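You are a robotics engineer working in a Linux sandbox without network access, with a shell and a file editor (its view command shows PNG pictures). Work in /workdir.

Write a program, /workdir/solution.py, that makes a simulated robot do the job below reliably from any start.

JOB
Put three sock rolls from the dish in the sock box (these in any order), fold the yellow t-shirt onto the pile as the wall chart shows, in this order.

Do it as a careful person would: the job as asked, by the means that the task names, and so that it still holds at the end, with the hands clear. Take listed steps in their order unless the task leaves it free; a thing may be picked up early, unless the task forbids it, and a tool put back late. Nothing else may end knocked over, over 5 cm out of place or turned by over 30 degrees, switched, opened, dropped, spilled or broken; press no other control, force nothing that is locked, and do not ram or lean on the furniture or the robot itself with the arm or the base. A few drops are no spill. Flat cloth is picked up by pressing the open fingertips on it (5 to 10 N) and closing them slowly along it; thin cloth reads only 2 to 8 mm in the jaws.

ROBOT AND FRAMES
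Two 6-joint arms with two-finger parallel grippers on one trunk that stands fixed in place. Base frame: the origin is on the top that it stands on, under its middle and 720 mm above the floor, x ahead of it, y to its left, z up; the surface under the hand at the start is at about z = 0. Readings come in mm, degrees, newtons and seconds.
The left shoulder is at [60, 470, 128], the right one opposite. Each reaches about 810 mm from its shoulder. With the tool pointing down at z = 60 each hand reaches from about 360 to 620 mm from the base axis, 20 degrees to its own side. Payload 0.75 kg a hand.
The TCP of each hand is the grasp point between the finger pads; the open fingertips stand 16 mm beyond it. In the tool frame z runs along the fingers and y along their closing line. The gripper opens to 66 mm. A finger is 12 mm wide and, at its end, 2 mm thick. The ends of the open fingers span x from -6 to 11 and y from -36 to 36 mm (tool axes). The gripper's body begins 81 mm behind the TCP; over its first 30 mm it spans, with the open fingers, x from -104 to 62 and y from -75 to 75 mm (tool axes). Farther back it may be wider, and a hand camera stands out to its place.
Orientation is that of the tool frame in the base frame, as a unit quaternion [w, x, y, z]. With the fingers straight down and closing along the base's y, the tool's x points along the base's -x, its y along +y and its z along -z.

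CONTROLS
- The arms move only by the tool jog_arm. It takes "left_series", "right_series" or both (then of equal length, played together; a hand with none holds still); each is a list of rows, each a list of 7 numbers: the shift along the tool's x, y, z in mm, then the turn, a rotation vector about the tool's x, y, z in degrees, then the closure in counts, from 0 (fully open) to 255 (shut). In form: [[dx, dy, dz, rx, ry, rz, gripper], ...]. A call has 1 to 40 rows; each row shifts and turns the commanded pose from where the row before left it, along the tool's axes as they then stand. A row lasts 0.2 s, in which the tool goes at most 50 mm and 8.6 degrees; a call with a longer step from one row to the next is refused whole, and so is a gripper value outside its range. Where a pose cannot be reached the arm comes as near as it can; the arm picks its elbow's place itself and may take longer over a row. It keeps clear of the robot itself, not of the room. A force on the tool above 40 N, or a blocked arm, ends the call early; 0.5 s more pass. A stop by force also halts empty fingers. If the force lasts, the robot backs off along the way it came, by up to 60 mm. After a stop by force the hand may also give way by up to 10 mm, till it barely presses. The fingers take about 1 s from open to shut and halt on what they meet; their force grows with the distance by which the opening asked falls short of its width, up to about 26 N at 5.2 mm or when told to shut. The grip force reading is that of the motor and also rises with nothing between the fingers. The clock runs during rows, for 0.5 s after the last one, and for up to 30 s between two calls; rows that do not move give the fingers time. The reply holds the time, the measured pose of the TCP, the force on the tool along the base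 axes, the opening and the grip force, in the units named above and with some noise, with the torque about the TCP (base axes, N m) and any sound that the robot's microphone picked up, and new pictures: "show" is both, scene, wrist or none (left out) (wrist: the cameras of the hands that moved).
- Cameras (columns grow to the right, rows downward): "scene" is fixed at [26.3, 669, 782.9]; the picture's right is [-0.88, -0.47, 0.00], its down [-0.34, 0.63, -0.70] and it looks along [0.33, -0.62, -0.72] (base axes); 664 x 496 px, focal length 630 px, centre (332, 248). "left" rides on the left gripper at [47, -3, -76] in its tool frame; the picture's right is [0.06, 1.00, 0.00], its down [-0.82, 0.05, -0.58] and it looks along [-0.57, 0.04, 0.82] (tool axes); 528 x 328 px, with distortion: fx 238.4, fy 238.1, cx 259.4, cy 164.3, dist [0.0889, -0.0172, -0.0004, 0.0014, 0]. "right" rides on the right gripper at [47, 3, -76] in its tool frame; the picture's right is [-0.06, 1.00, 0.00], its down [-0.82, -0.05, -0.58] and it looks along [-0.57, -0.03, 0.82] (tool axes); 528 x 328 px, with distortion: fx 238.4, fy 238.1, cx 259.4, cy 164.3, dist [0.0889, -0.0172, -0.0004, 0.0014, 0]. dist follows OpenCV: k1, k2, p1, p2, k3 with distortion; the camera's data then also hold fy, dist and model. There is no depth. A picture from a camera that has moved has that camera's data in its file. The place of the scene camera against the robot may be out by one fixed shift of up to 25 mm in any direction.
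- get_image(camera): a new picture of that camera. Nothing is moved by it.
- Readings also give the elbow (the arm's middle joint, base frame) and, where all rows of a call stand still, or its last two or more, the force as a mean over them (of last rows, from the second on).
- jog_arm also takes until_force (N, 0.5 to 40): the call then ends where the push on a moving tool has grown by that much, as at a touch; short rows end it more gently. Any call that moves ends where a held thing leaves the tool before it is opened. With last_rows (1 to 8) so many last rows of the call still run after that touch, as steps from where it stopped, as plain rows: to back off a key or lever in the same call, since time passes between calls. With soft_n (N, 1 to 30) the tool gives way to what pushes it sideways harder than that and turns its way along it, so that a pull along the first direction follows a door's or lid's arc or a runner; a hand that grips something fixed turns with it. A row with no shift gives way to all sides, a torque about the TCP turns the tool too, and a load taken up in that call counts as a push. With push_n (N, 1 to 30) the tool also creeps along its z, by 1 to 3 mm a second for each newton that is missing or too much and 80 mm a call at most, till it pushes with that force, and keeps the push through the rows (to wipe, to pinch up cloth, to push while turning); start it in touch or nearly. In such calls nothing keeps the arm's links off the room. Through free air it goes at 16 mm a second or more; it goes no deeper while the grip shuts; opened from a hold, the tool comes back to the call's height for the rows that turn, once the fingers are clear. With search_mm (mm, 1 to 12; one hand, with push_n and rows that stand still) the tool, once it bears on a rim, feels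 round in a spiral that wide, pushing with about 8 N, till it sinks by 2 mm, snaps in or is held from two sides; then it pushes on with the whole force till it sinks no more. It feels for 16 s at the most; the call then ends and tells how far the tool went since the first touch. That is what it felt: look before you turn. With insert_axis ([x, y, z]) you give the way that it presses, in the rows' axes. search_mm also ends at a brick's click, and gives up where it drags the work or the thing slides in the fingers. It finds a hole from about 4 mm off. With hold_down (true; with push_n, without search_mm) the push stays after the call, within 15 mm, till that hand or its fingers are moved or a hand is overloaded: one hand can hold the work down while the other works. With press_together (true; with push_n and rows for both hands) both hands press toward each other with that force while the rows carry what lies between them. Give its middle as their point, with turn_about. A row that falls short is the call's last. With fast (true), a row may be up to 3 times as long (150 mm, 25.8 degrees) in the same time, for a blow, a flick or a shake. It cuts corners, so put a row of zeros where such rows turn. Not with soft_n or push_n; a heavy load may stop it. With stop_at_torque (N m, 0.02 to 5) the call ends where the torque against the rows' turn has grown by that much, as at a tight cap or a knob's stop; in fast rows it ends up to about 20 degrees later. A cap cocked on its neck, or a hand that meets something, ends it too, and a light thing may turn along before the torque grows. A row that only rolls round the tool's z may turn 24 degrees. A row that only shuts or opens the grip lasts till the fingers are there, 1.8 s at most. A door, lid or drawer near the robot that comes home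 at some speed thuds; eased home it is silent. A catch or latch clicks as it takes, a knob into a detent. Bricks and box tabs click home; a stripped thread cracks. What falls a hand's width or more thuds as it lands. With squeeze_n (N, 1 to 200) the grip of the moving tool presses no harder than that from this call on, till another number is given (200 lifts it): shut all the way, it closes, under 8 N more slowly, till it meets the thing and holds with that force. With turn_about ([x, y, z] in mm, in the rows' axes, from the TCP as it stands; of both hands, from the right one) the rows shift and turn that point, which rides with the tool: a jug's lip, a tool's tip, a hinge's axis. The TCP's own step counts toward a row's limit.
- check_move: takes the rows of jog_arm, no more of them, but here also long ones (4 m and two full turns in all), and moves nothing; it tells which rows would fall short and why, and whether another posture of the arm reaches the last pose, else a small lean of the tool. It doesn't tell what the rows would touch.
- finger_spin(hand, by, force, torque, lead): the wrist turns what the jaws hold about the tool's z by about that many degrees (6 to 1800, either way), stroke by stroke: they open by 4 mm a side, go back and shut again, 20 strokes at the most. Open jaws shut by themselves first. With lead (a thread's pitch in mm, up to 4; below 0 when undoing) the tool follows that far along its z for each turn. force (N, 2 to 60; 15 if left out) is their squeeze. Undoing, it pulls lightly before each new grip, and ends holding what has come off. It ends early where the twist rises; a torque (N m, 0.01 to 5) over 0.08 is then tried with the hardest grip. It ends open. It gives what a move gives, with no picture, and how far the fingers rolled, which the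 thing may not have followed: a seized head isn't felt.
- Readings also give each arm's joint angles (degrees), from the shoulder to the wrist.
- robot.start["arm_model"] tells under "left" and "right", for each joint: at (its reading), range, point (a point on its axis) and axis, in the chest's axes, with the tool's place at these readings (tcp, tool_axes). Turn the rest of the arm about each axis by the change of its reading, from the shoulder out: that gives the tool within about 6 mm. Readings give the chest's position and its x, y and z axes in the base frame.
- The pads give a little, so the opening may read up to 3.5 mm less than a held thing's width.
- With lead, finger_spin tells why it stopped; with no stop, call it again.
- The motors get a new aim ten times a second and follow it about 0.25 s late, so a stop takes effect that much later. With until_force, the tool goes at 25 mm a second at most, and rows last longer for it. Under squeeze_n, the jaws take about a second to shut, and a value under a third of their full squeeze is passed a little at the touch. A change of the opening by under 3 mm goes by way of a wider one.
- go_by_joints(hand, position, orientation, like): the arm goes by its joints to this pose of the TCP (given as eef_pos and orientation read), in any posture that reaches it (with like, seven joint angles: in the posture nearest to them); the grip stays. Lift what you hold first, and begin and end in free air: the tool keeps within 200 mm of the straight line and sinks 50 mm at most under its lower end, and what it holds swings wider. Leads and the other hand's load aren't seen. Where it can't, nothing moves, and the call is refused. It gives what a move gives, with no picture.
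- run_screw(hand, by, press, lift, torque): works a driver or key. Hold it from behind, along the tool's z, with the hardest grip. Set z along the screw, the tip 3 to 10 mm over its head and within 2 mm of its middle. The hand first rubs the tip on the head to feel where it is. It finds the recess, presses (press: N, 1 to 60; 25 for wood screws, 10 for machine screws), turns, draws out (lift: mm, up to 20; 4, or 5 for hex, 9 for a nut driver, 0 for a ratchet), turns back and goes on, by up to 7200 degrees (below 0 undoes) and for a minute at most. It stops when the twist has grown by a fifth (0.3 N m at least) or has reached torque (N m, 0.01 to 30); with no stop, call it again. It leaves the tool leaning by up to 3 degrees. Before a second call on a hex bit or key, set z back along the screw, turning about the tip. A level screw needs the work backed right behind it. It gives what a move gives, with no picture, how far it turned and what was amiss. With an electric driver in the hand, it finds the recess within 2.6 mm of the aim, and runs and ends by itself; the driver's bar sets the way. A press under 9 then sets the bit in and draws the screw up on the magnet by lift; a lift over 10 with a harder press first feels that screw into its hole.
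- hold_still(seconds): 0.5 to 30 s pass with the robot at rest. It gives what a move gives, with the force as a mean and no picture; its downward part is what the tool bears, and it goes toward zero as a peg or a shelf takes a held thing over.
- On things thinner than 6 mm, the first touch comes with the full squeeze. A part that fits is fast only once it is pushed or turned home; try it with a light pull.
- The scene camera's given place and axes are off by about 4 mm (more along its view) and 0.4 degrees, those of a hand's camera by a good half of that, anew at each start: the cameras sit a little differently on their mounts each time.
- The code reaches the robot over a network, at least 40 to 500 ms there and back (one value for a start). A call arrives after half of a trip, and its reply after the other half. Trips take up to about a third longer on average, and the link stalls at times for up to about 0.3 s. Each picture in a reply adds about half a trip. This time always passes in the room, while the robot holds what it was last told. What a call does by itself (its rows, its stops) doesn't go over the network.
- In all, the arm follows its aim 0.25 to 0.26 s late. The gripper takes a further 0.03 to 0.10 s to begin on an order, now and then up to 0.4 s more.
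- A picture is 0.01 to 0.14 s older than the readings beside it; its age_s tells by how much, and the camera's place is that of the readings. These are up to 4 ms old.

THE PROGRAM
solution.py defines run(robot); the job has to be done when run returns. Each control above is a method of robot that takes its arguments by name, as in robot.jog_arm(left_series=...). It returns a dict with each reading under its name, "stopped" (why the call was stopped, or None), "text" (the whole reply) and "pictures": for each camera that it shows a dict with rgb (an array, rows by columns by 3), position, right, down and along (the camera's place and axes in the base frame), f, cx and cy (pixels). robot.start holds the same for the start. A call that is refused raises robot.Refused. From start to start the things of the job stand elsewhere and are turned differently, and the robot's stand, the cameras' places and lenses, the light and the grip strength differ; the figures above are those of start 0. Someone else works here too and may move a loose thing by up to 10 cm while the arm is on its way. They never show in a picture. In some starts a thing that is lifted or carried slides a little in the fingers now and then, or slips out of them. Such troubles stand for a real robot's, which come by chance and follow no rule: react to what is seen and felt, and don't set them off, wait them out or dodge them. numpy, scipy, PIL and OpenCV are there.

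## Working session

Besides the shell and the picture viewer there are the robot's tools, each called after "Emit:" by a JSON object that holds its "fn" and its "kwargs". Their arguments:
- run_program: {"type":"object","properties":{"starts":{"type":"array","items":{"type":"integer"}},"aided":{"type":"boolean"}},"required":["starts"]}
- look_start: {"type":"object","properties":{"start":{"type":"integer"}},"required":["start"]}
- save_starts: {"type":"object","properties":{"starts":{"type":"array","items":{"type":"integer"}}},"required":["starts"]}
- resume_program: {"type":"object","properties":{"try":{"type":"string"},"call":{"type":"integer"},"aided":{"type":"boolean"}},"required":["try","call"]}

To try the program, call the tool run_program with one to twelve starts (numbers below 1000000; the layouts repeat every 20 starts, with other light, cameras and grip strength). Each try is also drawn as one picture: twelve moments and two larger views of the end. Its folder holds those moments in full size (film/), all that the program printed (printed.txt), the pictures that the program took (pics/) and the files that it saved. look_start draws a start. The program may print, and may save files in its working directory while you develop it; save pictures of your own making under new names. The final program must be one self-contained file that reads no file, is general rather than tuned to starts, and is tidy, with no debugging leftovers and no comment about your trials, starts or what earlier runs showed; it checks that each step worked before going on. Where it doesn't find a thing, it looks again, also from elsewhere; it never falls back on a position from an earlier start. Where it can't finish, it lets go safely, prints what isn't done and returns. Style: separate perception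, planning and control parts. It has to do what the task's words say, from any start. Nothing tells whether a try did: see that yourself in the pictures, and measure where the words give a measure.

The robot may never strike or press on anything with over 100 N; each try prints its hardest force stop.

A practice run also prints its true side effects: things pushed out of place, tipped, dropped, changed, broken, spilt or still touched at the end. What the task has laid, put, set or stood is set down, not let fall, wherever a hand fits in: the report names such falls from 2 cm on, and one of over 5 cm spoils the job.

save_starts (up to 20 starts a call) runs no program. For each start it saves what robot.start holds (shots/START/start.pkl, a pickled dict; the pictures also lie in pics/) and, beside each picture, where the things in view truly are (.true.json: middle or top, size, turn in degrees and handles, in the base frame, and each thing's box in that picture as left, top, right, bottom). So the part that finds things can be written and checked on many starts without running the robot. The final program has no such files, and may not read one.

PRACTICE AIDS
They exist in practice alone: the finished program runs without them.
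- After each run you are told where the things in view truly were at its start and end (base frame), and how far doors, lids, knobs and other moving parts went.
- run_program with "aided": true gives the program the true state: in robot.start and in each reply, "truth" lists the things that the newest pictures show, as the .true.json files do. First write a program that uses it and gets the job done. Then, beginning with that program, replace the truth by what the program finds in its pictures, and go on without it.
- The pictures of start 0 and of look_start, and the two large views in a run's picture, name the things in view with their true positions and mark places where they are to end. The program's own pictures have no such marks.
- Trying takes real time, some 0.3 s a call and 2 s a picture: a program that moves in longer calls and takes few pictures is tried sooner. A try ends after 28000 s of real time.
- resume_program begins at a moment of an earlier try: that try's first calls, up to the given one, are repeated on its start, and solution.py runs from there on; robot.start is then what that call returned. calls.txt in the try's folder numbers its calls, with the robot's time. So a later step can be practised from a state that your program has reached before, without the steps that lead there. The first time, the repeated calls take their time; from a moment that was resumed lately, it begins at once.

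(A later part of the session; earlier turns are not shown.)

```bash
cd /workdir && cat src/00_head.py src/10_geometry.py src/20_perception.py
```

```text
"""Put the sock rolls in their box, then fold the yellow t-shirt onto the pile.

Lengths are in mm, angles in degrees, forces in newtons, places in the base frame.
"""
import re
from collections import namedtuple
from itertools import combinations, permutations

import cv2
import numpy as np
from scipy.optimize import least_squares, minimize
from scipy.spatial import cKDTree
from scipy.spatial.transform import Rotation
# ---------------------------------------------------------------------------
# Geometry
# ---------------------------------------------------------------------------

UP = np.array([0.0, 0.0, 1.0])
TIP = np.array([2.5, 0.0, 16.0])  # middle of the fingertips from the TCP, tool axes

Pose = namedtuple("Pose", "tip axes")


def turn(x=0.0, y=0.0, z=0.0):
    """Rotation matrix of a rotation vector in degrees."""
    return cv2.Rodrigues(np.radians([x, y, z]).astype(float))[0]


def turn_between(first, second):
    """Rotation vector in degrees, in the first frame's axes, that leads to the second."""
    return Rotation.from_matrix(first.T @ second).as_rotvec(degrees=True)


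def length(vector):
    return float(np.linalg.norm(vector))


def unit(vector):
    return vector / max(length(vector), 1e-9)


def heading(vector):
    return float(np.degrees(np.arctan2(vector[1], vector[0])))


def direction(angle):
    return np.array([np.cos(np.radians(angle)), np.sin(np.radians(angle)), 0.0])


def wrap(angle, period=360.0):
    return (angle + period / 2) % period - period / 2


def at_height(point, z=0.0):
    return np.array([point[0], point[1], z], float)


def attitude_of(pose):
    """Yaw, pitch and lean of a pose, as Arm.pose takes them."""
    ahead, sideways, fingers = (pose.axes * [-1, 1, 1]).T
    return heading(ahead), np.degrees(np.arcsin(ahead[2])), heading([-fingers[2], sideways[2]])


class Frame:
    """A level frame on the table: 'along' points at its yaw, 'across' to the left of that."""

    def __init__(self, origin, yaw):
        self.origin, self.yaw = at_height(origin), wrap(yaw)
        self.along, self.across = direction(yaw), direction(yaw + 90)

    def point(self, along, across=0.0, z=0.0):
        return self.origin + along * self.along + across * self.across + z * UP

    def place(self, template):
        """The base-frame points of an array of (along, across) pairs."""
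        return self.origin + template @ [self.along, self.across]

    def local(self, points):
        """The along and across coordinates of base-frame points."""
        offset = np.asarray(points)[..., :2] - self.origin[:2]
        return offset @ self.along[:2], offset @ self.across[:2]


class Arm:
    """Kinematics of one arm. Joints: base, shoulder, elbow, forearm roll, wrist, tool roll."""

    UPPER, FORE, HAND, SLANT = 305.94, 300.0, 199.8, 11.31
    REACH = 590.0  # shoulder to wrist, short of a straight elbow
    ELBOW_ROOM = 80.0  # how far the elbow may stand outside its shoulder
    BODY = np.array([[x, y, -97.0] for x in (-104, 62) for y in (-75, 75)])
    TILTS = np.array([(p, l) for p in range(-40, 81) for l in range(-50, 51, 2)], float)
    TILTED = Rotation.from_euler("YX", TILTS * [-1, 1], degrees=True).as_matrix() * [-1, 1, -1]

    def __init__(self, side):
        self.side = side
        self.shoulder = np.array([60.0, 470.0 * side, 128.0])
        self.offsets = np.zeros(6)  # true joint angles less their readings
        self.camera_error = np.zeros(6)  # the camera's turn and shift on its mount
        self.table_tint = np.zeros(2)  # how this arm's camera sees the table's colour

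    def forward(self, q):
        base = turn(z=q[0])
        elbow = self.shoulder + self.UPPER * (base @ turn(y=q[1] + self.SLANT))[:, 2]
        forearm = base @ turn(y=q[1] + q[2])
        axes = forearm @ turn(z=q[3]) @ turn(y=q[4]) @ turn(z=q[5])
        return Pose(elbow + self.FORE * forearm[:, 2] + axes @ (TIP + self.HAND * UP), axes)

    def inverse(self, pose):
        """The joint angles for a pose; with many tool axes, an array for each joint."""
        x, y, z = (pose.tip - pose.axes @ (TIP + self.HAND * UP) - self.shoulder).T
        span, excess = np.sqrt(x * x + y * y + z * z), self.UPPER ** 2 - self.FORE ** 2
        upper = np.arccos(np.clip((span ** 2 + excess) / (2 * self.UPPER * span), -1, 1))
        fore = np.arccos(np.clip((span ** 2 - excess) / (2 * self.FORE * span), -1, 1))
        base, slope = np.arctan2(y, x), np.arctan2(np.hypot(x, y), z) + fore
        forearm = Rotation.from_euler("ZY", np.stack([base, slope], -1)).as_matrix()
        hand = np.einsum("...ki,...kj->ij...", forearm, pose.axes)
        slant = np.radians(self.SLANT)
        return np.degrees([base, slope - fore - upper - slant, upper + fore + slant,
                           np.arctan2(hand[1, 2], hand[0, 2]), np.arccos(np.clip(hand[2, 2], -1, 1)),
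                           np.arctan2(hand[2, 1], -hand[2, 0])])

    def pose(self, tip, yaw, pitch=0.0, lean=0.0):
        """The pose at this fingertip place whose tilt is nearest to the one asked and in reach.

        The jaws close across the yaw. Pitch points the fingers toward the yaw and keeps both
        tips level; lean points them to the left of it.
        """
        axes = turn(z=yaw) @ self.TILTED
        base, shoulder, elbow, twist, bend, roll = self.inverse(Pose(tip, axes))
        wrist = tip - axes @ (TIP + self.HAND * UP) - self.shoulder
        elbow_radius = self.UPPER * np.sin(np.radians(shoulder + self.SLANT))
        lowest = tip[2] + (axes[:, 2] @ self.BODY.T).min(1)
        faults = [np.linalg.norm(wrist, axis=1) - self.REACH, 110 - np.hypot(*wrist.T[:2]),
                  shoulder - 66, elbow - 170, bend - 120, 18 - bend, np.abs(twist) - 150,
                  np.abs(wrap(twist + roll) - twist) - 166, 25 - lowest,
                  self.side * elbow_radius * np.sin(np.radians(base)) - self.ELBOW_ROOM]
        cost = (self.TILTS - [pitch, lean]) ** 2 @ [1, 3] + 1e3 * np.maximum(faults, 0).sum(0)
        return Pose(np.array(tip, float), axes[cost.argmin()])

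    def azimuth(self, point):
        return heading(point[:2] - self.shoulder[:2])

    def easy_yaw(self, point, yaw):
        """Of the two yaws with this closing line, the one that faces away from the shoulder."""
        return self.azimuth(point) + wrap(yaw - self.azimuth(point), 180)

    def mirrored(self, q):
        """This arm's version of a posture of the left arm."""
        return np.array(q, float) * [self.side, 1, 1, self.side, 1, self.side]
# ---------------------------------------------------------------------------
# Perception: pictures and calibration
# ---------------------------------------------------------------------------

# A finger's corners in tool axes, y counted outward from its pad.
FINGER = np.array([[-7, -1.5, 17], [12, -1.5, 17], [-7, 4, 17], [12, 4, 17],
                   [-40, 10, -58], [31, 6, -58], [-40, 40, -58], [31, 30, -58]], float)


def disc(radius):
    return cv2.getStructuringElement(cv2.MORPH_ELLIPSE, (2 * radius + 1,) * 2)


def opened(mask, radius):
    return cv2.morphologyEx(mask.astype(np.uint8), cv2.MORPH_OPEN, disc(radius)) > 0


def grown(mask, radius):
    return cv2.dilate(mask.astype(np.uint8), disc(radius)) > 0


def blobs(mask, least):
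    """The connected parts of a mask with at least so many cells, largest first."""
    _, labels, stats, _ = cv2.connectedComponentsWithStats(mask.astype(np.uint8))
    sizes = stats[:, cv2.CC_STAT_AREA]
    return [labels == k for k in np.argsort(-sizes) if k > 0 and sizes[k] >= least]


class View:
    """A hand camera's picture, placed by the arm's calibrated joints."""

    def __init__(self, picture, arm, joints, gap):
        self.rgb, self.arm, self.joints = np.asarray(picture["rgb"]), arm, joints
        self.lens = np.array([[picture["f"], 0, picture["cx"]], [0, picture["fy"], picture["cy"]],
                              [0, 0, 1]], float)
        self.distortion = np.array(picture["dist"], float)
        tool = arm.forward(joints)
        self.mount = Pose(tool.axes.T @ (picture["position"] - tool.tip),
                          tool.axes.T @ np.array([picture[k] for k in ("right", "down", "along")]).T)
        self.clear = self._clear_of_fingers(gap)

    def camera(self):
        tool = self.arm.forward(self.joints + self.arm.offsets)
        twist, shift = self.arm.camera_error.reshape(2, 3)
        return tool.tip + tool.axes @ (self.mount.tip + shift), tool.axes @ self.mount.axes @ turn(*twist)

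    def _pixels(self, seen):
        """Pixels of points given in the camera's axes."""
        flat = seen[..., :2] / np.maximum(seen[..., 2:], 1.0)
        r2 = np.minimum((flat * flat).sum(-1, keepdims=True), 3.0)
        flat = flat * (1 + self.distortion[0] * r2 + self.distortion[1] * r2 * r2)
        return flat * self.lens.diagonal()[:2] + self.lens[:2, 2]

    def _clear_of_fingers(self, gap):
        clear = np.pad(np.ones(np.subtract(self.rgb.shape[:2], 2), np.uint8), 1)
        for side in (1, -1):
            corners = (FINGER + [0, gap / 2, 0]) * [1, side, 1] - TIP
            pixels = self._pixels((corners - self.mount.tip) @ self.mount.axes)
            cv2.fillConvexPoly(clear, cv2.convexHull(pixels.astype(np.int32)), 0)
        return clear > 0

    def project(self, points):
        origin, axes = self.camera()
        return self._pixels((points - origin) @ axes)

    def bearings(self, pixels):
        """Unit rays through pixels, in the camera's axes."""
        flat = cv2.undistortPoints(np.reshape(pixels, (-1, 1, 2)).astype(float), self.lens, self.distortion)
        rays = np.c_[flat[:, 0], np.ones(len(flat))]
        return rays / np.linalg.norm(rays, axis=1, keepdims=True)

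    def tints(self):
        """The log ratios red to green and green to blue, which shadows hardly change."""
        return -np.diff(np.log(cv2.GaussianBlur(self.rgb.astype(np.float32), (0, 0), 0.8) + 6))

    def robot_parts(self):
        """Pixels that show the fingers or something else dark and grey."""
        red, yellow = np.moveaxis(self.tints(), 2, 0)
        dark = (self.rgb.max(2) < 62) & (np.abs(red - 0.1) < 0.22) & (np.abs(yellow - 0.1) < 0.25)
        return ~self.clear | opened(dark, 3)

    def sample(self, image, points):
        """The image's values where the points of a two-dimensional array appear; 0 outside."""
        pixels = np.clip(self.project(points), -9, 9999).astype(np.float32)
        return cv2.remap(image.astype(np.float32), pixels[..., 0], pixels[..., 1], cv2.INTER_LINEAR)


def common_rays(views):
    """Pairs of rays to the same spot from two views, as view indices and bearings."""
    sift, matcher = cv2.SIFT_create(nfeatures=900, contrastThreshold=0.02), cv2.BFMatcher()
    features = {}
    for index, view in enumerate(views):
        usable = ~grown(view.robot_parts(), 5)
        points, marks = sift.detectAndCompute(view.rgb[..., 1].copy(), usable.astype(np.uint8))
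        if len(points) > 1:
            features[index] = view.bearings([p.pt for p in points]), np.sqrt(marks)
    pairs = []
    for i, j in combinations(features, 2):
        for best, second in matcher.knnMatch(features[i][1], features[j][1], k=2):
            if best.distance < 0.75 * second.distance:
                pairs.append((i, j, features[i][0][best.queryIdx], features[j][0][best.trainIdx]))
    return [np.array(column) for column in zip(*pairs)]


def calibrate(views, arms):
    """Set the joint and camera errors at which the rays to common spots meet; tell how many do."""
    first, second, bearings_a, bearings_b = common_rays(views)
    likely = np.tile([0.8, 0.4, 0.4, 2.0, 1.5, 2.5] + [0.15] * 3 + [1.5] * 3, len(arms))

    def misses(errors):
        for arm, part in zip(arms, errors.reshape(-1, 2, 6)):
            arm.offsets, arm.camera_error = part
        origins, axes = map(np.array, zip(*(view.camera() for view in views)))
        a = np.einsum("nij,nj->ni", axes[first], bearings_a)
        b = np.einsum("nij,nj->ni", axes[second], bearings_b)
        base = origins[second] - origins[first]
        plane_a, plane_b = np.cross(base, a), np.cross(base, b)
        return np.degrees((plane_a * b).sum(1) / np.sqrt((plane_a ** 2 + plane_b ** 2).sum(1) + 1))

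    errors = np.zeros(len(likely))
    for slack in (4.0, 2.0, 1.0, 0.5, 0.3, 0.2, 0.2, 0.2):
        excess = (misses(errors) / slack) ** 2
        weights = 1 / (slack * np.sqrt((1 + excess) * (1 + excess / 4)))
        errors = least_squares(lambda x: np.r_[weights * misses(x), x / likely], errors,
                               x_scale=likely, max_nfev=4).x
    return int((np.abs(misses(errors)) < 0.3).sum())


# ---------------------------------------------------------------------------
# Perception: things on the table
# ---------------------------------------------------------------------------

CELL = 2.0
GRID = np.stack(np.meshgrid(np.arange(-60, 690, CELL), np.arange(-640, 590, CELL), 0.0,
                            indexing="ij"), -1)[:, :, 0]

# Positive where a pixel's tints, less the table's, are those of the colour.
COLOURS = {
    "yellow": lambda red, yellow: yellow - 0.27,
    "red": lambda red, yellow: np.minimum(red - 0.36, -yellow),
    "pink": lambda red, yellow: np.minimum(red - 0.05, -yellow - 0.22),
    "blue": lambda red, yellow: -red - 0.36,
}
SOCK_AREA, BOX_RIM, PILE_TOP = 2500.0, 55.0, 42.0

# Half of the spread shirt's outline without the sleeve, from the middle of the hem.
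HALF_WIDTH, SHIRT_LENGTH = 156.0, 428.0
HEM_END = [(0, 0), (0, HALF_WIDTH), (110, HALF_WIDTH)]
INSIDE_FLANK = [(110, 148), (258, 148), (380, 126)]
COLLAR_END = [(415, 0), (SHIRT_LENGTH, 55), (398, 120)]

Block = namedtuple("Block", "frame length width")


def learn_table_tint(views, arm):
    samples = []
    for view in (view for view in views if view.arm is arm):
        spots = GRID[80:350:4, 50:570:4]
        samples.append(view.sample(view.tints(), spots)[view.sample(view.clear, spots) > 0.99])
    arm.table_tint = np.median(np.concatenate(samples), axis=0)


def top_view(view, colour, z=0.0):
    """On the table's grid at a height: 1 where the colour shows, -1 where another, 0 unseen."""
    score = COLOURS[colour](*np.moveaxis(view.tints() - view.arm.table_tint, 2, 0))
    layers = view.sample(np.dstack([score, ~grown(view.robot_parts(), 1)]), GRID + z * UP)
    return (np.sign(layers[..., 0]) * (layers[..., 1] > 0.99)).astype(np.int8)


def outline_points(*polylines):
    """Evenly spaced (along, across) points on half outlines and on their mirror images."""
    legs = [np.linspace(a, b, int(length(np.subtract(b, a)) / 10), endpoint=False)
            for line in polylines for a, b in zip(line, line[1:])]
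    return np.concatenate(legs + [leg * [1, -1] for leg in legs])


class Patch:
    """A connected area on the table's grid."""

    def __init__(self, mask):
        self.mask = mask
        self.area, self.centre = mask.sum() * CELL ** 2, GRID[mask].mean(0)
        contours, _ = cv2.findContours(mask.astype(np.uint8), cv2.RETR_EXTERNAL, cv2.CHAIN_APPROX_NONE)
        self.contour = max(contours, key=len)
        self.rim = tuple(self.contour[:, 0, ::-1].T)
        self.outline = GRID[self.rim]

    def corners(self):
        hull = cv2.approxPolyDP(cv2.convexHull(self.contour), 5 / CELL, True)
        return GRID[tuple(hull[:, 0, ::-1].T)]

    def covers(self, points):
        cells = np.clip((points - GRID[0, 0])[:, :2] / CELL, 0, np.subtract(self.mask.shape, 1))
        return self.mask[tuple(cells.round().astype(int).T)]

    def extreme(self, toward, near=None, within=np.inf):
        """The outline's farthest point in a direction, optionally only of those near a place."""
        points = self.outline
        if near is not None:
            distances = np.linalg.norm(points - at_height(near), axis=1)
            points = points[distances <= max(within, distances.min() + 5)]
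        return points[points @ toward >= (points @ toward).max() - 1.5].mean(0)

    def exit(self, start, toward):
        """Where a line through a point, followed in a direction, last leaves the patch."""
        line = Frame(start, heading(toward))
        along, across = line.local(self.outline)
        return line.point(along[np.abs(across) <= np.abs(across).min() + 3].max())

    def fit(self, frame, template):
        """The frame near the given one that lays the template on the outline, and the gaps."""
        tree = cKDTree(self.outline)

        def gaps(x):
            return tree.query(Frame(x, x[2]).place(template))[0]

        x = minimize(lambda x: np.log1p((gaps(x) / 6) ** 2).mean(), [*frame.origin[:2], frame.yaw],
                     method="Nelder-Mead", options={"xatol": 0.1, "initial_simplex": np.add(
                         [*frame.origin[:2], frame.yaw], np.eye(4, 3) * [8, 8, 2])}).x
        return Frame(x, x[2]), gaps(x)


def largest_patch(mask, least_area):
    parts = blobs(opened(mask, 1), least_area / CELL ** 2)
    return Patch(parts[0]) if parts else None


def find_block(view, colour, low, high):
    """The rectangle round a coloured thing that reaches from one height to another."""
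    seen = top_view(view, colour, high)
    patch = largest_patch(seen > 0, 14000)
    if patch is None:
        return None
    upper = patch.outline[~grown(seen == 0, 2)[patch.rim]]
    if len(upper) < 0.85 * len(patch.outline):
        return None
    origin = view.camera()[0]
    lower = origin + (upper - origin) * (origin[2] - low) / (origin[2] - high)

    def reaches(yaw):
        """How far the outline's rays are sure to be from the middle, toward the four sides."""
        sides = np.array([direction(yaw + angle) for angle in (0, 90, 180, 270)]).T
        return np.minimum((upper - patch.centre) @ sides, (lower - patch.centre) @ sides)

    yaw = cv2.minAreaRect(patch.outline[:, :2].astype(np.float32))[2]
    yaw = least_squares(lambda x: (reaches(x[0]) - x[1:]).max(1),
                        [yaw, *np.percentile(reaches(yaw), 92, axis=0)], loss="cauchy", f_scale=2).x[0]
    front, left, back, right = np.percentile(reaches(yaw), 97, axis=0)
    middle = Frame(patch.centre, yaw).point((front - back) / 2, (left - right) / 2)
    if front + back > left + right:
        return Block(Frame(middle, yaw), front + back, left + right)
    return Block(Frame(middle, yaw + 90), left + right, front + back)


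def find_box(view):
    return find_block(view, "blue", 0.0, BOX_RIM)


def find_socks(view):
    """A frame for each sock roll that is seen whole, along its length."""
    seen, socks = top_view(view, "red", 22.0), []
    unseen = grown(seen == 0, 1)
    for blob in blobs(opened(seen > 0, 2), 0.5 * SOCK_AREA / CELL ** 2):
        points = GRID[blob]
        ray = unit(view.camera()[0] - points.mean(0))
        count = max(1, round(len(points) * CELL ** 2 * ray[2] / SOCK_AREA))
        if count > 3 or unseen[blob].sum() > 12:
            continue
        _, labels, _ = cv2.kmeans(points.astype(np.float32), count, None,
                                  (cv2.TERM_CRITERIA_MAX_ITER, 20, 0), 4, cv2.KMEANS_PP_CENTERS)
        for part in (points[labels[:, 0] == k] for k in range(count)):
            slant = ray[:2] / ray[2] * 9.0  # the roll's height smears it along the line of sight
            spread = np.cov(part[:, :2].T) - np.outer(slant, slant)
            socks.append(Frame(part.mean(0), heading(np.linalg.eigh(spread)[1][:, 1])))
    return socks


def collar_first(view, colour, block, z):
    """The block turned so that it points at the end where the shoulders slope off."""
    along, across = block.frame.local(GRID)
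    ends = (np.abs(np.abs(along) - block.length / 2 + 10) < 10) & (np.abs(across) < block.width / 2)
    bare = ends & (top_view(view, colour, z) < 0)
    if bare[along > 0].sum() >= bare[along < 0].sum():
        return block
    return block._replace(frame=Frame(block.frame.origin, block.frame.yaw + 180))


def find_pile(view):
    pile = find_block(view, "pink", PILE_TOP - 16, PILE_TOP - 5)
    return pile and collar_first(view, "pink", pile, PILE_TOP - 8)


def find_cloth(views, z=4.0):
    """The shirt's footprint: where some view shows yellow and none shows anything else."""
    seen = np.array([top_view(view, "yellow", z) for view in views])
    return largest_patch((seen.max(0) > 0) & (seen.min(0) >= 0), 6000)


def refine_cloth(cloth, view, z=4.0):
    """The footprint with what a view from close by shows of it put in."""
    seen = top_view(view, "yellow", z)
    near = np.linalg.norm(GRID - at_height(view.camera()[0]), axis=2) < 150
    return largest_patch(np.where(near & (seen != 0), seen > 0, cloth.mask), 6000) or cloth


def find_hem(cloth):
    """A frame at the cloth's squarest end of the hem's width, pointing into it."""
    best, least = None, 6.5
    for a, b in combinations(cloth.corners() if cloth.area > 65000 else [], 2):
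        if abs(length(b - a) - 2 * HALF_WIDTH) < 50:
            frame = Frame((a + b) / 2, heading(b - a) + 90)
            frame = Frame(frame.origin, frame.yaw + 180 * (frame.local(cloth.centre)[0] < 0))
            if frame.local(cloth.outline)[0].min() > -45:
                frame, gaps = cloth.fit(frame, outline_points(HEM_END))
                if gaps.mean() < least:
                    best, least = frame, gaps.mean()
    log("hem", best and (round(least, 1), best.origin, round(best.yaw)), cloth.area)  #DEV
    return best


def find_flat_shirt(cloth, hem, slack):
    """The frame from the hem's middle toward the collar, if the body lies flat."""
    frame, gaps = cloth.fit(hem, outline_points(HEM_END, COLLAR_END))
    lacking = 1 - cloth.covers(frame.place(outline_points(INSIDE_FLANK))).mean()
    log("body", frame.origin, round(frame.yaw, 1), gaps.mean().round(1), round(lacking, 2))  #DEV
    return frame if gaps.mean() < 4.5 * slack and lacking < 0.07 * slack ** 2 else None


def neckline_strength(view, shirt):
    """How clearly a thin dark line follows the deep curve that the collar has on the front."""
    spots = np.stack(np.meshgrid(np.arange(320.0, 410), np.arange(-70.0, 71), indexing="ij"), -1)
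    shade = np.log(view.sample(view.rgb[..., 1], shirt.place(spots) + 3 * UP) + 6)
    lines = cv2.GaussianBlur(shade, (0, 0), 3.0) - cv2.GaussianBlur(shade, (0, 0), 1.2)
    across = np.arange(-36, 37)
    curves = [lines[low + (bend * across ** 2).astype(int), middle + across]
              for low in range(28, 54) for middle in range(56, 85, 2) for bend in (0.009, 0.011, 0.0135)]
    return float(np.percentile(curves, 35, axis=1).max() / np.median(np.abs(lines)))
```

```bash
cd /workdir && cat src/30_planning.py src/40_control.py
```

```text
# ---------------------------------------------------------------------------
# Planning
# ---------------------------------------------------------------------------

# Postures of the left arm, mirrored by the right: varied views of the room, and the whole table.
SURVEY = [(-12, -34, 121, -7, 37, 41), (3, -12, 101, -53, 101, 12), (-50, -21, 118, 17, 44, -1),
          (-23, 8, 42, -4, 97, -3), (-33, 9, 48, -14, 107, -19), (-50, -7, 55, 3, 117, -30),
          (-60, -24, 93, 59, 64, -58), (-53, -23, 95, -15, 72, -49), (-39, -25, 115, -29, 25, -72)]
OVERVIEW = (-19, -11, 38, -59, 100, -140)
ACROSS_THE_TABLE = (-68, 34, 38, -20, 33, -155)
CAMERA = np.array([47.0, 0.0, -76.0]) - TIP  # from the fingertips, tool axes
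SIGHT = unit(np.array([-0.67, 0.0, 0.74]))  # the camera's clearest line between the open fingers

BOW = 10

# A hold on an edge of the cloth: the inner finger stands `depth` inside the edge point.
Pinch = namedtuple("Pinch", "edge outward depth gap pitch")


def viewing_pose(arm, target, distance, yaw, pitch):
    """A pose from which the target shows between the open fingers."""
    axes = turn(z=yaw) @ turn(y=180 - pitch)
    for _ in range(3):
        pose = arm.pose(target - axes @ (CAMERA + distance * SIGHT), yaw, pitch)
        axes = pose.axes
    return pose


def top_pose(arm, target, distance):
    return viewing_pose(arm, target, distance, arm.azimuth(target) + 148 * arm.side, -36)


def is_inside(block, point):
    along, across = block.frame.local(point)
    return abs(along) < block.length / 2 - 5 and abs(across) < block.width / 2 - 5


def has_moved(before, now):
    return (length(now.frame.origin - before.frame.origin) > 14
            or abs(wrap(now.frame.yaw - before.frame.yaw, 180)) > 10)


def free_slot(box, socks):
    """The first of three places along the box that has room, else the roomiest."""
    slots = [box.frame.point(share * (box.length / 2 - 53)) for share in (-1, 0, 1)]
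    slots.sort(key=lambda slot: slot[1])
    return max(slots, key=lambda slot: min([48] + [length(slot - sock.origin) for sock in socks]))


def middle_line(box, pile):
    """The y on which the spread shirt clears both the box and the pile."""
    def edge(block, side):
        return min(side * block.frame.point(a * block.length / 2, b * block.width / 2)[1]
                   for a in (-1, 1) for b in (-1, 1))

    return float(np.clip(min(-15, max(edge(box, 1) - 245, (edge(box, 1) - edge(pile, -1)) / 2)), -70, 0))


def pinch_pose(arm, pinch, z):
    middle = pinch.edge - pinch.outward * (pinch.depth - pinch.gap / 2)
    yaw = arm.easy_yaw(middle, heading(pinch.outward) + 90)
    return arm.pose(at_height(middle, z), yaw, pinch.pitch)


def can_reach(arm, point):
    return length((point - arm.shoulder)[:2]) < 715 and 90 < point[0] < 625


def holding_points(hands, cloth, held_x, whim):
    """An outer point for each hand to hang rumpled cloth by.

    Two points of the end that was held last, at held_x, would only give the same lie again.
    """
    def merit(tips):
        a, b = tips.values()
        across = Frame(a, heading(b - a)).local(cloth.outline)[1]
        overhang = min(across.max(), -across.min()) * (cloth.area > 55000)
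        stale = held_x is not None and max(abs(a[0] - held_x), abs(b[0] - held_x)) < 110
        span = length(b - a)
        return min(span, 420 - span / 3) - overhang - 200 * stale + whim * np.random.random()

    choices = (share_out(hands, pair) for pair in combinations(cloth.corners(), 2))
    return max((tips for tips in choices if all(can_reach(hand.arm, tip) for hand, tip in tips.items())
                and length(np.subtract(*tips.values())) > 150), key=merit, default=None)


def share_out(hands, points):
    """A point for each hand, such that the arms do not cross."""
    def ways(order):
        return sum(length(point - hand.arm.shoulder) for hand, point in zip(hands, order))

    return dict(zip(hands, min(permutations(points), key=ways)))


def tip_pinch(arm, cloth, tip):
    """A hold just inside an outer point of rumpled cloth."""
    outward = unit(tip - cloth.centre)
    spot = cloth.extreme(outward, tip, 30) - 22 * outward
    return Pinch(spot, direction(arm.azimuth(spot) + 90), 20, 40, 20)


def side_of(frame, hand):
    """The level direction across the frame toward a hand's own side."""
    return frame.across * np.sign(frame.across[1] * hand.side)


def hem_corner(cloth, shirt, outward):
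    return cloth.extreme(unit(outward - shirt.along), shirt.origin + HALF_WIDTH * outward, 60)


def edge_pinch(edge, outward, pitch=0.0):
    return Pinch(edge, outward, 26, 36, pitch)


def hem_pinch(cloth, hem, outward):
    inside = hem_corner(cloth, hem, outward) - 18 * outward + 30 * hem.along
    return edge_pinch(cloth.exit(inside, -hem.along), -hem.along, 15)


def pair_poses(hands, middle, span, pitch, way):
    """Both hands facing each other across the table, their jaws closing fore and aft.

    They bow the cloth a little, so that its sides curl toward the table when it is laid that way.
    """
    return {hand: hand.arm.pose(np.add(middle, [0, hand.side * span / 2, 0]),
                                -(90 + BOW * way if way > 0 else 80) * hand.side, pitch) for hand in hands}


def laying_path(way):
    """The (x, z, pitch) of hands that lower a hanging cloth and draw it out along x."""
    start, end = (570, 145) if way < 0 else (125, 552)
    return [(start + 25 * way, 470, 60), (start, 420, 55), (start + 100 * way, 320, 45),
            (start + 280 * way, 140, 30), (end - 70 * way, 50, 25), (end, 14, 25)]


def arc(start, end, rise, points=8):
    """Half an ellipse from one point over to another, `rise` times as high as a half circle."""
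    angles = np.linspace(0, np.pi, points + 1)[1:]
    return [start + (end - start) * (1 - np.cos(t)) / 2 + UP * rise * np.sin(t) * length(end - start) / 2
            for t in angles]
# ---------------------------------------------------------------------------
# Control
# ---------------------------------------------------------------------------

WIDE = 66.0  # the jaws' full opening
PRESS = 11.0  # the force reading, friction included, with which fingertips press on cloth
SAFE_HEIGHT = 170.0
ROW_SHIFT, ROW_TURN, ROWS_PER_CALL = 49.5, 8.5, 40

Sample = namedtuple("Sample", "joints gap touching")


class StepFailed(Exception):
    """A step did not have its effect; the job looks again and carries on from what it sees."""


def standoff(arm, pose):
    """A pose above another one and a little toward the arm's own side."""
    inward = np.clip(200 - arm.side * pose.tip[1], 0, 90)
    return arm.pose(at_height(pose.tip, SAFE_HEIGHT) + [0, arm.side * inward, 0], *attitude_of(pose))


class Hand:
    """One gripper: its readings, its aim, and the rows that lead it there."""

    def __init__(self, name, side, reading):
        self.name, self.side, self.arm = name, side, Arm(side)
        self.reading = reading
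        self.gap = self.width if self.width > 15 else 0.0
        self.resync()

    def resync(self):
        """Take the measured pose for the commanded one, as the robot does after a stop."""
        self.command = self.read_pose
        self.joints = self.arm.inverse(self.command)
        self.sense = np.zeros(6)

    @property
    def read_pose(self):
        axes = Rotation.from_quat(np.roll(self.reading[self.name + "_orientation"], -1)).as_matrix()
        return Pose(self.reading[self.name + "_eef_pos"] + axes @ TIP, axes)

    @property
    def tip(self):
        return self.arm.forward(self.arm.inverse(self.read_pose) + self.arm.offsets).tip

    @property
    def aim(self):
        return self.arm.forward(self.joints + self.arm.offsets)

    @property
    def attitude(self):
        return attitude_of(self.aim)

    @property
    def holds(self):
        return self.gap == 0 and self.width > 1.4

    @property
    def width(self):
        return self.reading[self.name + "_width"]

    @property
    def force(self):
        now = self.reading[self.name + "_wrist_force"]
        return np.array(self.reading.get(self.name + "_mean force", now))

    def shifted(self, shift):
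        return Pose(self.aim.tip + shift, self.aim.axes)

    def lag(self):
        """By how much the soft joints trail their command, from weight and friction."""
        q, sense = self.joints, self.sense
        lever = np.sin(np.radians([q[1] + Arm.SLANT, q[1] + q[2]])).mean()
        sag = np.array([0, 0.6 - 2.1 * lever, 0.2 * lever - 0.15, 0, 0, 0])
        friction = np.array([0.2, 0.3 + lever, 0.75 - 0.7 * lever, 0.2, 0.2, 0.2])
        return sag + friction * sense

    def next_row(self, sample):
        """The row toward a sample, and whether it gets there."""
        if not sample.touching:
            self.sense = np.clip(self.sense + (sample.joints - self.joints) / 0.3, -1, 1)
        self.joints = sample.joints
        old, new = self.command, self.arm.forward(self.joints + self.lag())
        tcp = old.tip - old.axes @ TIP
        shift = old.axes.T @ (new.tip - new.axes @ TIP - tcp)
        twist = turn_between(old.axes, new.axes)
        if sample.gap != self.gap and length(shift) < 0.5:
            shift[0] += 1.0  # a row that only works the jaws would wait for them
        share = 1 / max(1.0, length(shift) / ROW_SHIFT, length(twist) / ROW_TURN)
        shift, twist = np.round(shift * share, 4), np.round(twist * share, 4)
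        axes = old.axes @ turn(*twist)
        self.command, self.gap = Pose(tcp + old.axes @ shift + axes @ TIP, axes), sample.gap
        counts = int(np.clip(round(255 * (1 - self.gap / WIDE)), 0, 255))
        return [*shift.tolist(), *twist.tolist(), counts], share == 1


class Motion:
    """A path for one or both hands, put together leg by leg and then run."""

    def __init__(self, rig, hands):
        self.rig = rig
        self.samples = [{hand: Sample(hand.joints, hand.gap, False) for hand in hands}]

    def _add(self, rows, joints_at, gap, touching=False):
        last = self.samples[-1]
        for t in np.arange(1, rows + 1) / rows:
            self.samples.append({
                hand: Sample(joints_at[hand](t) if hand in joints_at else was.joints,
                             was.gap if gap is None else was.gap + t * (gap - was.gap), touching)
                for hand, was in last.items()})
        return self

    def line(self, goals, gap=None, step=42.0, rows=1, touching=False):
        """Take the fingertips straight to their poses, by at most step a row."""
        def leg(arm, start, shift, twist):
            return lambda t: arm.inverse(
                Pose(start.tip + t * shift, start.axes @ turn(*t * twist))) - arm.offsets

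        legs = {}
        for hand, goal in goals.items():
            start = hand.arm.forward(self.samples[-1][hand].joints + hand.arm.offsets)
            shift, twist = goal.tip - start.tip, turn_between(start.axes, goal.axes)
            rows = max(rows, int(np.ceil(max(length(shift) / step, length(twist) / 8))))
            legs[hand] = leg(hand.arm, start, shift, twist)
        return self._add(rows, legs, gap, touching)

    def swing(self, goals, gap=None):
        """Go to the poses through free air with every joint turning evenly."""
        def leg(start, end):
            return lambda t: start + t * (end - start)

        legs, rows = {}, 1
        for hand, goal in goals.items():
            legs[hand] = leg(self.samples[-1][hand].joints, hand.arm.inverse(goal) - hand.arm.offsets)
            way = [hand.arm.forward(legs[hand](t)) for t in np.linspace(0, 1, 7)]
            for a, b in zip(way, way[1:]):
                pace = max(length(b.tip - a.tip) / 46, length(turn_between(a.axes, b.axes)) / 8.2)
                rows = max(rows, int(np.ceil(6 * pace)))
        return self._add(rows, legs, gap)

    def rest(self, rows=2, gap=None):
        return self._add(rows, {}, gap)

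    def run(self, keep_hold=True, **options):
        todo = self.samples[1:]
        holders = [hand for hand, sample in self.samples[-1].items() if hand.holds and sample.gap == 0]
        while todo:
            series, done_before, done = {hand: [] for hand in todo[0]}, [], 0
            while done < len(todo) and len(done_before) < ROWS_PER_CALL:
                steps = {hand: hand.next_row(sample) for hand, sample in todo[done].items()}
                for hand, (row, _) in steps.items():
                    series[hand].append(row)
                done_before.append(done)
                done += all(arrived for _, arrived in steps.values())
            stop = self.rig.jog(series, **options)
            if stop:
                row = re.search(r"row (\d+)", stop)
                done = done_before[min(int(row.group(1)), len(done_before)) - 1 if row else -1]
                for hand in series:
                    hand.command, hand.gap = hand.read_pose, todo[done][hand].gap
            blocked = stop and "left the tool" not in stop
            if blocked or (keep_hold and not all(hand.holds for hand in holders)):
                for hand in series if stop else []:
                    hand.resync()
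                raise StepFailed(stop if blocked else "the hold has slipped")
            todo = todo[done:]


class Rig:
    """The robot with its two hands."""

    def __init__(self, robot):
        self.robot = robot
        self.left, self.right = Hand("left", 1, robot.start), Hand("right", -1, robot.start)
        self.hands = (self.left, self.right)

    def motion(self, hands):
        return Motion(self, hands)

    def jog(self, series, **options):
        reply = self.robot.jog_arm(**{hand.name + "_series": rows for hand, rows in series.items()},
                                   **options)
        for hand in self.hands:
            hand.reading = reply
        return reply["stopped"] or ("out of reach" if "out of reach" in reply["text"] else None)

    def look(self, hand):
        picture = self.robot.get_image(camera=hand.name)["pictures"][hand.name]
        return View(picture, hand.arm, hand.arm.inverse(hand.read_pose), hand.width)

    def look_from(self, poses):
        """Rise clear of the table, go to the poses with open jaws and take their pictures."""
        self.rise(self.motion(poses), poses).swing(poses, gap=WIDE).rest(1).run()
        return [self.look(hand) for hand in poses]

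    def postures(self, q):
        return {hand: hand.arm.forward(hand.arm.mirrored(q)) for hand in self.hands}

    @staticmethod
    def rise(motion, hands):
        low = {hand: standoff(hand.arm, hand.aim) for hand in hands if hand.aim.tip[2] < SAFE_HEIGHT - 10}
        return motion.line(low) if low else motion

    def make_room_for(self, hands):
        """Take a hand that has no part in the next step out of the way."""
        for hand in set(self.hands) - set(hands):
            if hand.side * hand.aim.tip[1] < 250 and hand.aim.tip[2] < 550:
                aside = hand.arm.pose(np.array([330.0, 300.0 * hand.side, 260.0]), *hand.attitude)
                self.rise(self.motion([hand]), [hand]).swing({hand: aside}).run()

    def approach(self, poses, gap=WIDE):
        """Come down on poses from above and from each hand's own side."""
        motion = self.rise(self.motion(poses), poses)
        motion.swing({hand: standoff(hand.arm, pose) for hand, pose in poses.items()}, gap=gap)
        motion.line(poses).rest(1).run()

    def pinch(self, poses, gap, shifts):
        """Press the open fingertips on the cloth and shut them along it, moving on by the shifts."""
        drift = {hand: np.clip(at_height(hand.tip - hand.aim.tip), -6, 6) for hand in poses}

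        def lowered(z):
            return {hand: Pose(at_height(pose.tip, z) - 0.7 * drift[hand], pose.axes)
                    for hand, pose in poses.items()}

        self.motion(poses).line(lowered(32), gap=gap, rows=2).line(lowered(-4), step=12).rest().run()
        for _ in range(4):
            lacking = {hand: PRESS - hand.force[2] for hand in poses if hand.force[2] < PRESS - 2.5}
            if not lacking:
                break
            deeper = {hand: hand.shifted(-UP * min(6.0, force)) for hand, force in lacking.items()}
            self.motion(deeper).line(deeper, touching=True).rest().run()
        shut = {hand: hand.shifted(shifts[hand]) for hand in poses}
        self.motion(poses).line(shut, gap=0.0, rows=int(gap / 5), touching=True).rest().run(squeeze_n=200)

    def let_go(self, shifts, sweep=1.0, gap=22.0):
        """Open while moving on by the shifts, stroke farther that way, and rise."""
        def moved(share, z):
            return {hand: hand.arm.pose(hand.aim.tip + share * shift + z * UP, *hand.attitude)
                    for hand, shift in shifts.items()}

        motion = self.motion(shifts).line(moved(1, 0), gap=gap, rows=3)
        motion.line(moved(1 + sweep, 0), step=15).line(moved(1 + sweep, 70)).run()
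```

```bash
cd /workdir && cat src/50_job.py
```

```text
# ---------------------------------------------------------------------------
# The job
# ---------------------------------------------------------------------------

SOCKS_WANTED = 3
SOCK_GRIP_Z, SOCK_CARRY_Z, SOCK_SQUEEZE = 11.0, 100.0, 14.0


class SockJob:
    """Moves the sock rolls into the box with the left hand while the right one watches the box."""

    PLACES = [(370, 320), (300, 200), (470, 250), (450, 430), (260, 380)]

    def __init__(self, rig):
        self.rig, self.hand, self.watcher = rig, rig.left, rig.right
        self.box, self.socks = None, []

    def look(self):
        self.box, self.socks = None, []
        for place in self.PLACES:
            view, = self.rig.look_from({self.hand: top_pose(self.hand.arm, at_height(place), 540)})
            self.box = self.box or find_box(view)
            self.socks += [sock for sock in find_socks(view)
                           if all(length(sock.origin - known.origin) > 25 for known in self.socks)]
            log("socks", [(s.origin[:2], round(s.yaw)) for s in self.socks], self.box and (self.box.frame.origin, self.box.frame.yaw, self.box[1:]))  #DEV
            if self.box and len(self.socks) >= SOCKS_WANTED:
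                break

    def stored(self):
        return [sock for sock in self.socks if is_inside(self.box, sock.origin)]

    def run(self):
        for _ in range(12):
            self.look()
            if self.box is None:
                return False
            loose = [sock for sock in self.socks if sock not in self.stored()]
            if len(self.stored()) >= SOCKS_WANTED or not loose:
                break
            try:
                self.pick(min(loose, key=lambda sock: sock.origin[1]))
                self.put()
            except StepFailed as trouble:
                log("TROUBLE", trouble)  #DEV
                self.rig.let_go({self.hand: np.zeros(3)}, gap=max(50.0, self.hand.gap))
        return len(self.stored()) >= SOCKS_WANTED

    def above(self, point, yaw, z):
        arm = self.hand.arm
        return {self.hand: arm.pose(at_height(point, z), arm.easy_yaw(point, yaw))}

    def pick(self, sock):
        rig, hand, target = self.rig, self.hand, self.box.frame.point(0, 0, 30)
        post = viewing_pose(self.watcher.arm, target, 600, self.watcher.arm.azimuth(target), 5)
        rig.motion([self.watcher]).swing({self.watcher: post}).run()
        rig.approach(self.above(sock.origin, sock.yaw, SOCK_CARRY_Z))
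        for _ in range(3):
            expected = sock.origin
            sock = min(find_socks(rig.look(hand)), key=lambda s: length(s.origin - expected), default=None)
            if sock is None or is_inside(self.box, sock.origin):
                raise StepFailed("the sock roll is no longer there")
            log("sock", sock.origin, sock.yaw)  #DEV
            if length(sock.origin - expected) < 15:
                break
            rig.motion([hand]).line(self.above(sock.origin, sock.yaw, SOCK_CARRY_Z)).rest(1).run()
        motion = rig.motion([hand]).line(self.above(sock.origin, sock.yaw, 55), gap=58.0)
        motion.line(self.above(sock.origin, sock.yaw, SOCK_GRIP_Z), step=15).rest(1).run()
        rig.motion([hand]).rest(1, gap=0.0).rest(5).run(squeeze_n=SOCK_SQUEEZE)
        rig.motion([hand]).line(self.above(sock.origin, sock.yaw, SOCK_CARRY_Z), step=25).run()
        if hand.width < 12:
            raise StepFailed("no sock roll in the hand")

    def put(self):
        rig, hand, stored = self.rig, self.hand, self.stored()
        for _ in range(3):
            slot, yaw = free_slot(self.box, stored), self.box.frame.yaw + 90
            rig.motion([hand]).line(self.above(slot, yaw, SOCK_CARRY_Z), step=30).rest(1).run()
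            box = find_box(rig.look(self.watcher))
            log("watch", box and (box.frame.origin - self.box.frame.origin, wrap(box.frame.yaw - self.box.frame.yaw, 180), box[1:]))  #DEV
            if box is None or not has_moved(self.box, box):
                break
            moved = Frame(box.frame.origin, self.box.frame.yaw + wrap(box.frame.yaw - self.box.frame.yaw, 180))
            stored = [Frame(moved.point(*self.box.frame.local(sock.origin)), 0) for sock in stored]
            self.box = self.box._replace(frame=moved)
        rig.motion([hand]).line(self.above(slot, yaw, SOCK_GRIP_Z), step=18).rest(1).run()
        rig.let_go({hand: np.zeros(3)}, gap=min(WIDE, hand.width + 14))


class ShirtJob:
    """Spreads, folds and stacks the shirt."""

    def __init__(self, rig, box):
        self.rig, self.hands = rig, rig.hands
        self.pile = self.find_pile()
        self.middle = middle_line(box, self.pile)
        log("middle", self.middle)  #DEV
        self.cloth = None

    def find_pile(self):
        hand = self.rig.right
        for place in [(360, -440), (280, -400), (460, -450), (380, -320)]:
            view, = self.rig.look_from({hand: top_pose(hand.arm, at_height(place), 540)})
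            pile = find_pile(view)
            log("pile", pile and (pile.frame.origin, pile.frame.yaw, pile[1:]))  #DEV
            if pile:
                view, = self.rig.look_from({hand: top_pose(hand.arm, pile.frame.point(0, 0, 40), 400)})
                pile = find_pile(view) or pile
                log("pile", pile and (pile.frame.origin, pile.frame.yaw, pile[1:]))  #DEV
                return pile

    def look(self):
        self.cloth = find_cloth(self.rig.look_from(self.rig.postures(OVERVIEW)))
        snap("look")  #DEV
        if self.cloth is None:
            raise StepFailed("the shirt is not to be seen")

    def take(self, hands, plan, hover=70.0):
        """Pinch the cloth where the plan says, which is asked again after a look from close by."""
        rig, pinches = self.rig, {hand: plan(hand) for hand in hands}
        rig.make_room_for(hands)
        rig.approach({hand: pinch_pose(hand.arm, pinch, hover) for hand, pinch in pinches.items()})
        for attempt in range(3):
            for hand in hands:
                self.cloth = refine_cloth(self.cloth, rig.look(hand))
                pinch = plan(hand)
                log("pinch", hand.name, "moved", pinch.edge - pinches[hand].edge, pinch.edge, np.array(attitude_of(pinch_pose(hand.arm, pinch, 0))))  #DEV
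                if length(pinch.edge - pinches[hand].edge) > 45:
                    raise StepFailed("the shirt has moved")
                pinches[hand] = pinch._replace(depth=pinch.depth + 6 * attempt, gap=pinch.gap + 8 * attempt)
            rig.pinch({hand: pinch_pose(hand.arm, pinches[hand], 0) for hand in hands}, pinches[hands[0]].gap,
                      {hand: -pinches[hand].outward * pinches[hand].gap * 0.4 for hand in hands})
            lifted = {hand: Pose(at_height(hand.aim.tip, 14), hand.aim.axes) for hand in hands}
            rig.motion(hands).line(lifted).run(keep_hold=False)
            hands = [hand for hand in hands if not hand.holds]
            if not hands:
                return pinches
            log("MISSED", [h.name for h in hands])  #DEV
            raised = {hand: pinch_pose(hand.arm, pinches[hand], hover) for hand in hands}
            rig.motion(hands).rest(2, gap=15.0).line(raised).rest(3, gap=WIDE).rest(1).run()
        raise StepFailed("the cloth could not be pinched")

    def stretch(self, centre, span):
        """Part the hands until the cloth between them begins to pull; tell a span without pull."""
        rig, pulls = self.rig, []
        while span < 440:
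            span += 30
            rig.motion(self.hands).line(pair_poses(self.hands, centre, span, 60, 0)).rest().run()
            pulls.append((rig.right.force[1] - rig.left.force[1]) / 2)
            if pulls[-1] > min(*pulls, 5.5) + 1.5:
                return span - 35
        return span - 10

    def hang_and_lay(self, way, span=None):
        """Lift the cloth with both hands, stretch it unless its span is known, and lay it out."""
        rig, hands, (left, right) = self.rig, self.hands, self.hands
        x = float(np.clip((left.tip[0] + right.tip[0]) / 2, 280, 400))
        first = span or min(length(left.tip - right.tip), 430)
        motion = rig.motion(hands).line({h: h.arm.pose(at_height(h.aim.tip, 80), *h.attitude) for h in hands})
        motion.line(pair_poses(hands, (x, self.middle, 300), first, 40, way * bool(span)))
        motion.line(pair_poses(hands, (x, self.middle, 490), first, 60, way * bool(span))).run()
        bow, span = way * bool(span), span or self.stretch((x, self.middle, 490), first)
        motion = rig.motion(hands)
        for x, z, pitch in laying_path(way):
            motion.line(pair_poses(hands, (x, self.middle, z), span, pitch, bow))
        motion.run()
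        self.held_x = x
        rig.let_go({hand: np.array([11.0 * way, 0, 0]) for hand in hands})

    def lay_by_hem(self, hem, flip=False):
        pinches = self.take(self.hands, lambda hand: hem_pinch(self.cloth, hem, side_of(hem, hand)))
        span = length(np.subtract(*(pinch.edge for pinch in pinches.values())))
        self.hang_and_lay(np.sign(hem.along[0]) * (1 if flip else -1), span + 6)

    def lay_by_tips(self, tips):
        self.take(list(tips), lambda hand: tip_pinch(hand.arm, self.cloth, tips[hand]), hover=130.0)
        if len(tips) == 2:
            self.hang_and_lay(1)
        else:
            self.lay_alone(*tips)

    def nearest_tip(self):
        tip = min(self.cloth.corners(), key=lambda corner: length(corner - [330, self.middle, 0]))
        return {self.rig.left if self.cloth.centre[1] > 0 else self.rig.right: tip}

    def lay_alone(self, hand):
        """Lay what one hand holds across the middle of the table."""
        self.rig.make_room_for([hand])
        spot, own_side = np.array([310.0, self.middle, 0.0]), np.array([0.0, hand.side, 0.0])
        motion = self.rig.motion([hand])
        for point, z, pitch in ((hand.aim.tip, 480, 60), (spot - 130 * own_side, 480, 70),
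                                (spot, 200, 35), (spot + 170 * own_side, 20, 20)):
            motion.swing({hand: hand.arm.pose(at_height(point, z), hand.arm.azimuth(point), pitch)})
        motion.run(keep_hold=False)
        self.held_x = None
        self.rig.let_go({hand: np.zeros(3)})

    def recover(self, trouble):
        """After a failed step, set down what is still held and free the hands."""
        log("TROUBLE", trouble)  #DEV
        for _ in range(3):
            try:
                holders = [hand for hand in self.hands if hand.holds]
                if len(holders) == 1 and holders[0].tip[2] > 100:
                    self.lay_alone(holders[0])
                elif holders:
                    low = {hand: hand.arm.pose(at_height(hand.aim.tip, min(hand.aim.tip[2], 70)), hand.attitude[0], 25)
                           for hand in holders}
                    self.rig.motion(low).line(low).run(keep_hold=False)
                low = [hand for hand in self.hands if hand.tip[2] < 100]
                return self.rig.let_go(dict.fromkeys(low, np.zeros(3))) if low else None
            except StepFailed:
                continue

    def spread(self):
        """Hang the shirt and lay it out anew until it lies flat, square and face down."""
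        self.held_x, flipped = None, False
        for attempt in range(10):
            try:
                self.look()
                hem = find_hem(self.cloth)
                shirt = hem and find_flat_shirt(self.cloth, hem, 1 + 0.2 * max(0, attempt - 3))
                if hem is None:
                    self.lay_by_tips(holding_points(self.hands, self.cloth, self.held_x, 15 * attempt) or self.nearest_tip())
                elif abs(wrap(hem.yaw, 180)) > 40:
                    self.lay_by_tips(share_out(self.hands, [hem_corner(self.cloth, hem, side * hem.across) for side in (1, -1)]))
                elif flipped or not shirt or abs(wrap(shirt.yaw, 180)) > 10 or length(shirt.point(214) - [350, self.middle, 0]) > 50:
                    flipped = False
                    self.lay_by_hem(hem)
                elif not self.is_face_down(shirt):
                    self.lay_by_hem(shirt, flip=True)
                    flipped = P["relay"]  #DEV
                else:
                    return shirt
            except StepFailed as trouble:
                self.recover(trouble)
            if attempt == 5: break  #DEV
        raise StepFailed("the shirt would not spread")

    def is_face_down(self, shirt):
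        hand = self.rig.right
        view, = self.rig.look_from({hand: top_pose(hand.arm, shirt.point(SHIRT_LENGTH - 55), 230)})
        log("NECK", neckline_strength(view, shirt))  #DEV
        cheat_face(self, shirt)  #DEV
        return neckline_strength(view, shirt) < 1.5
```

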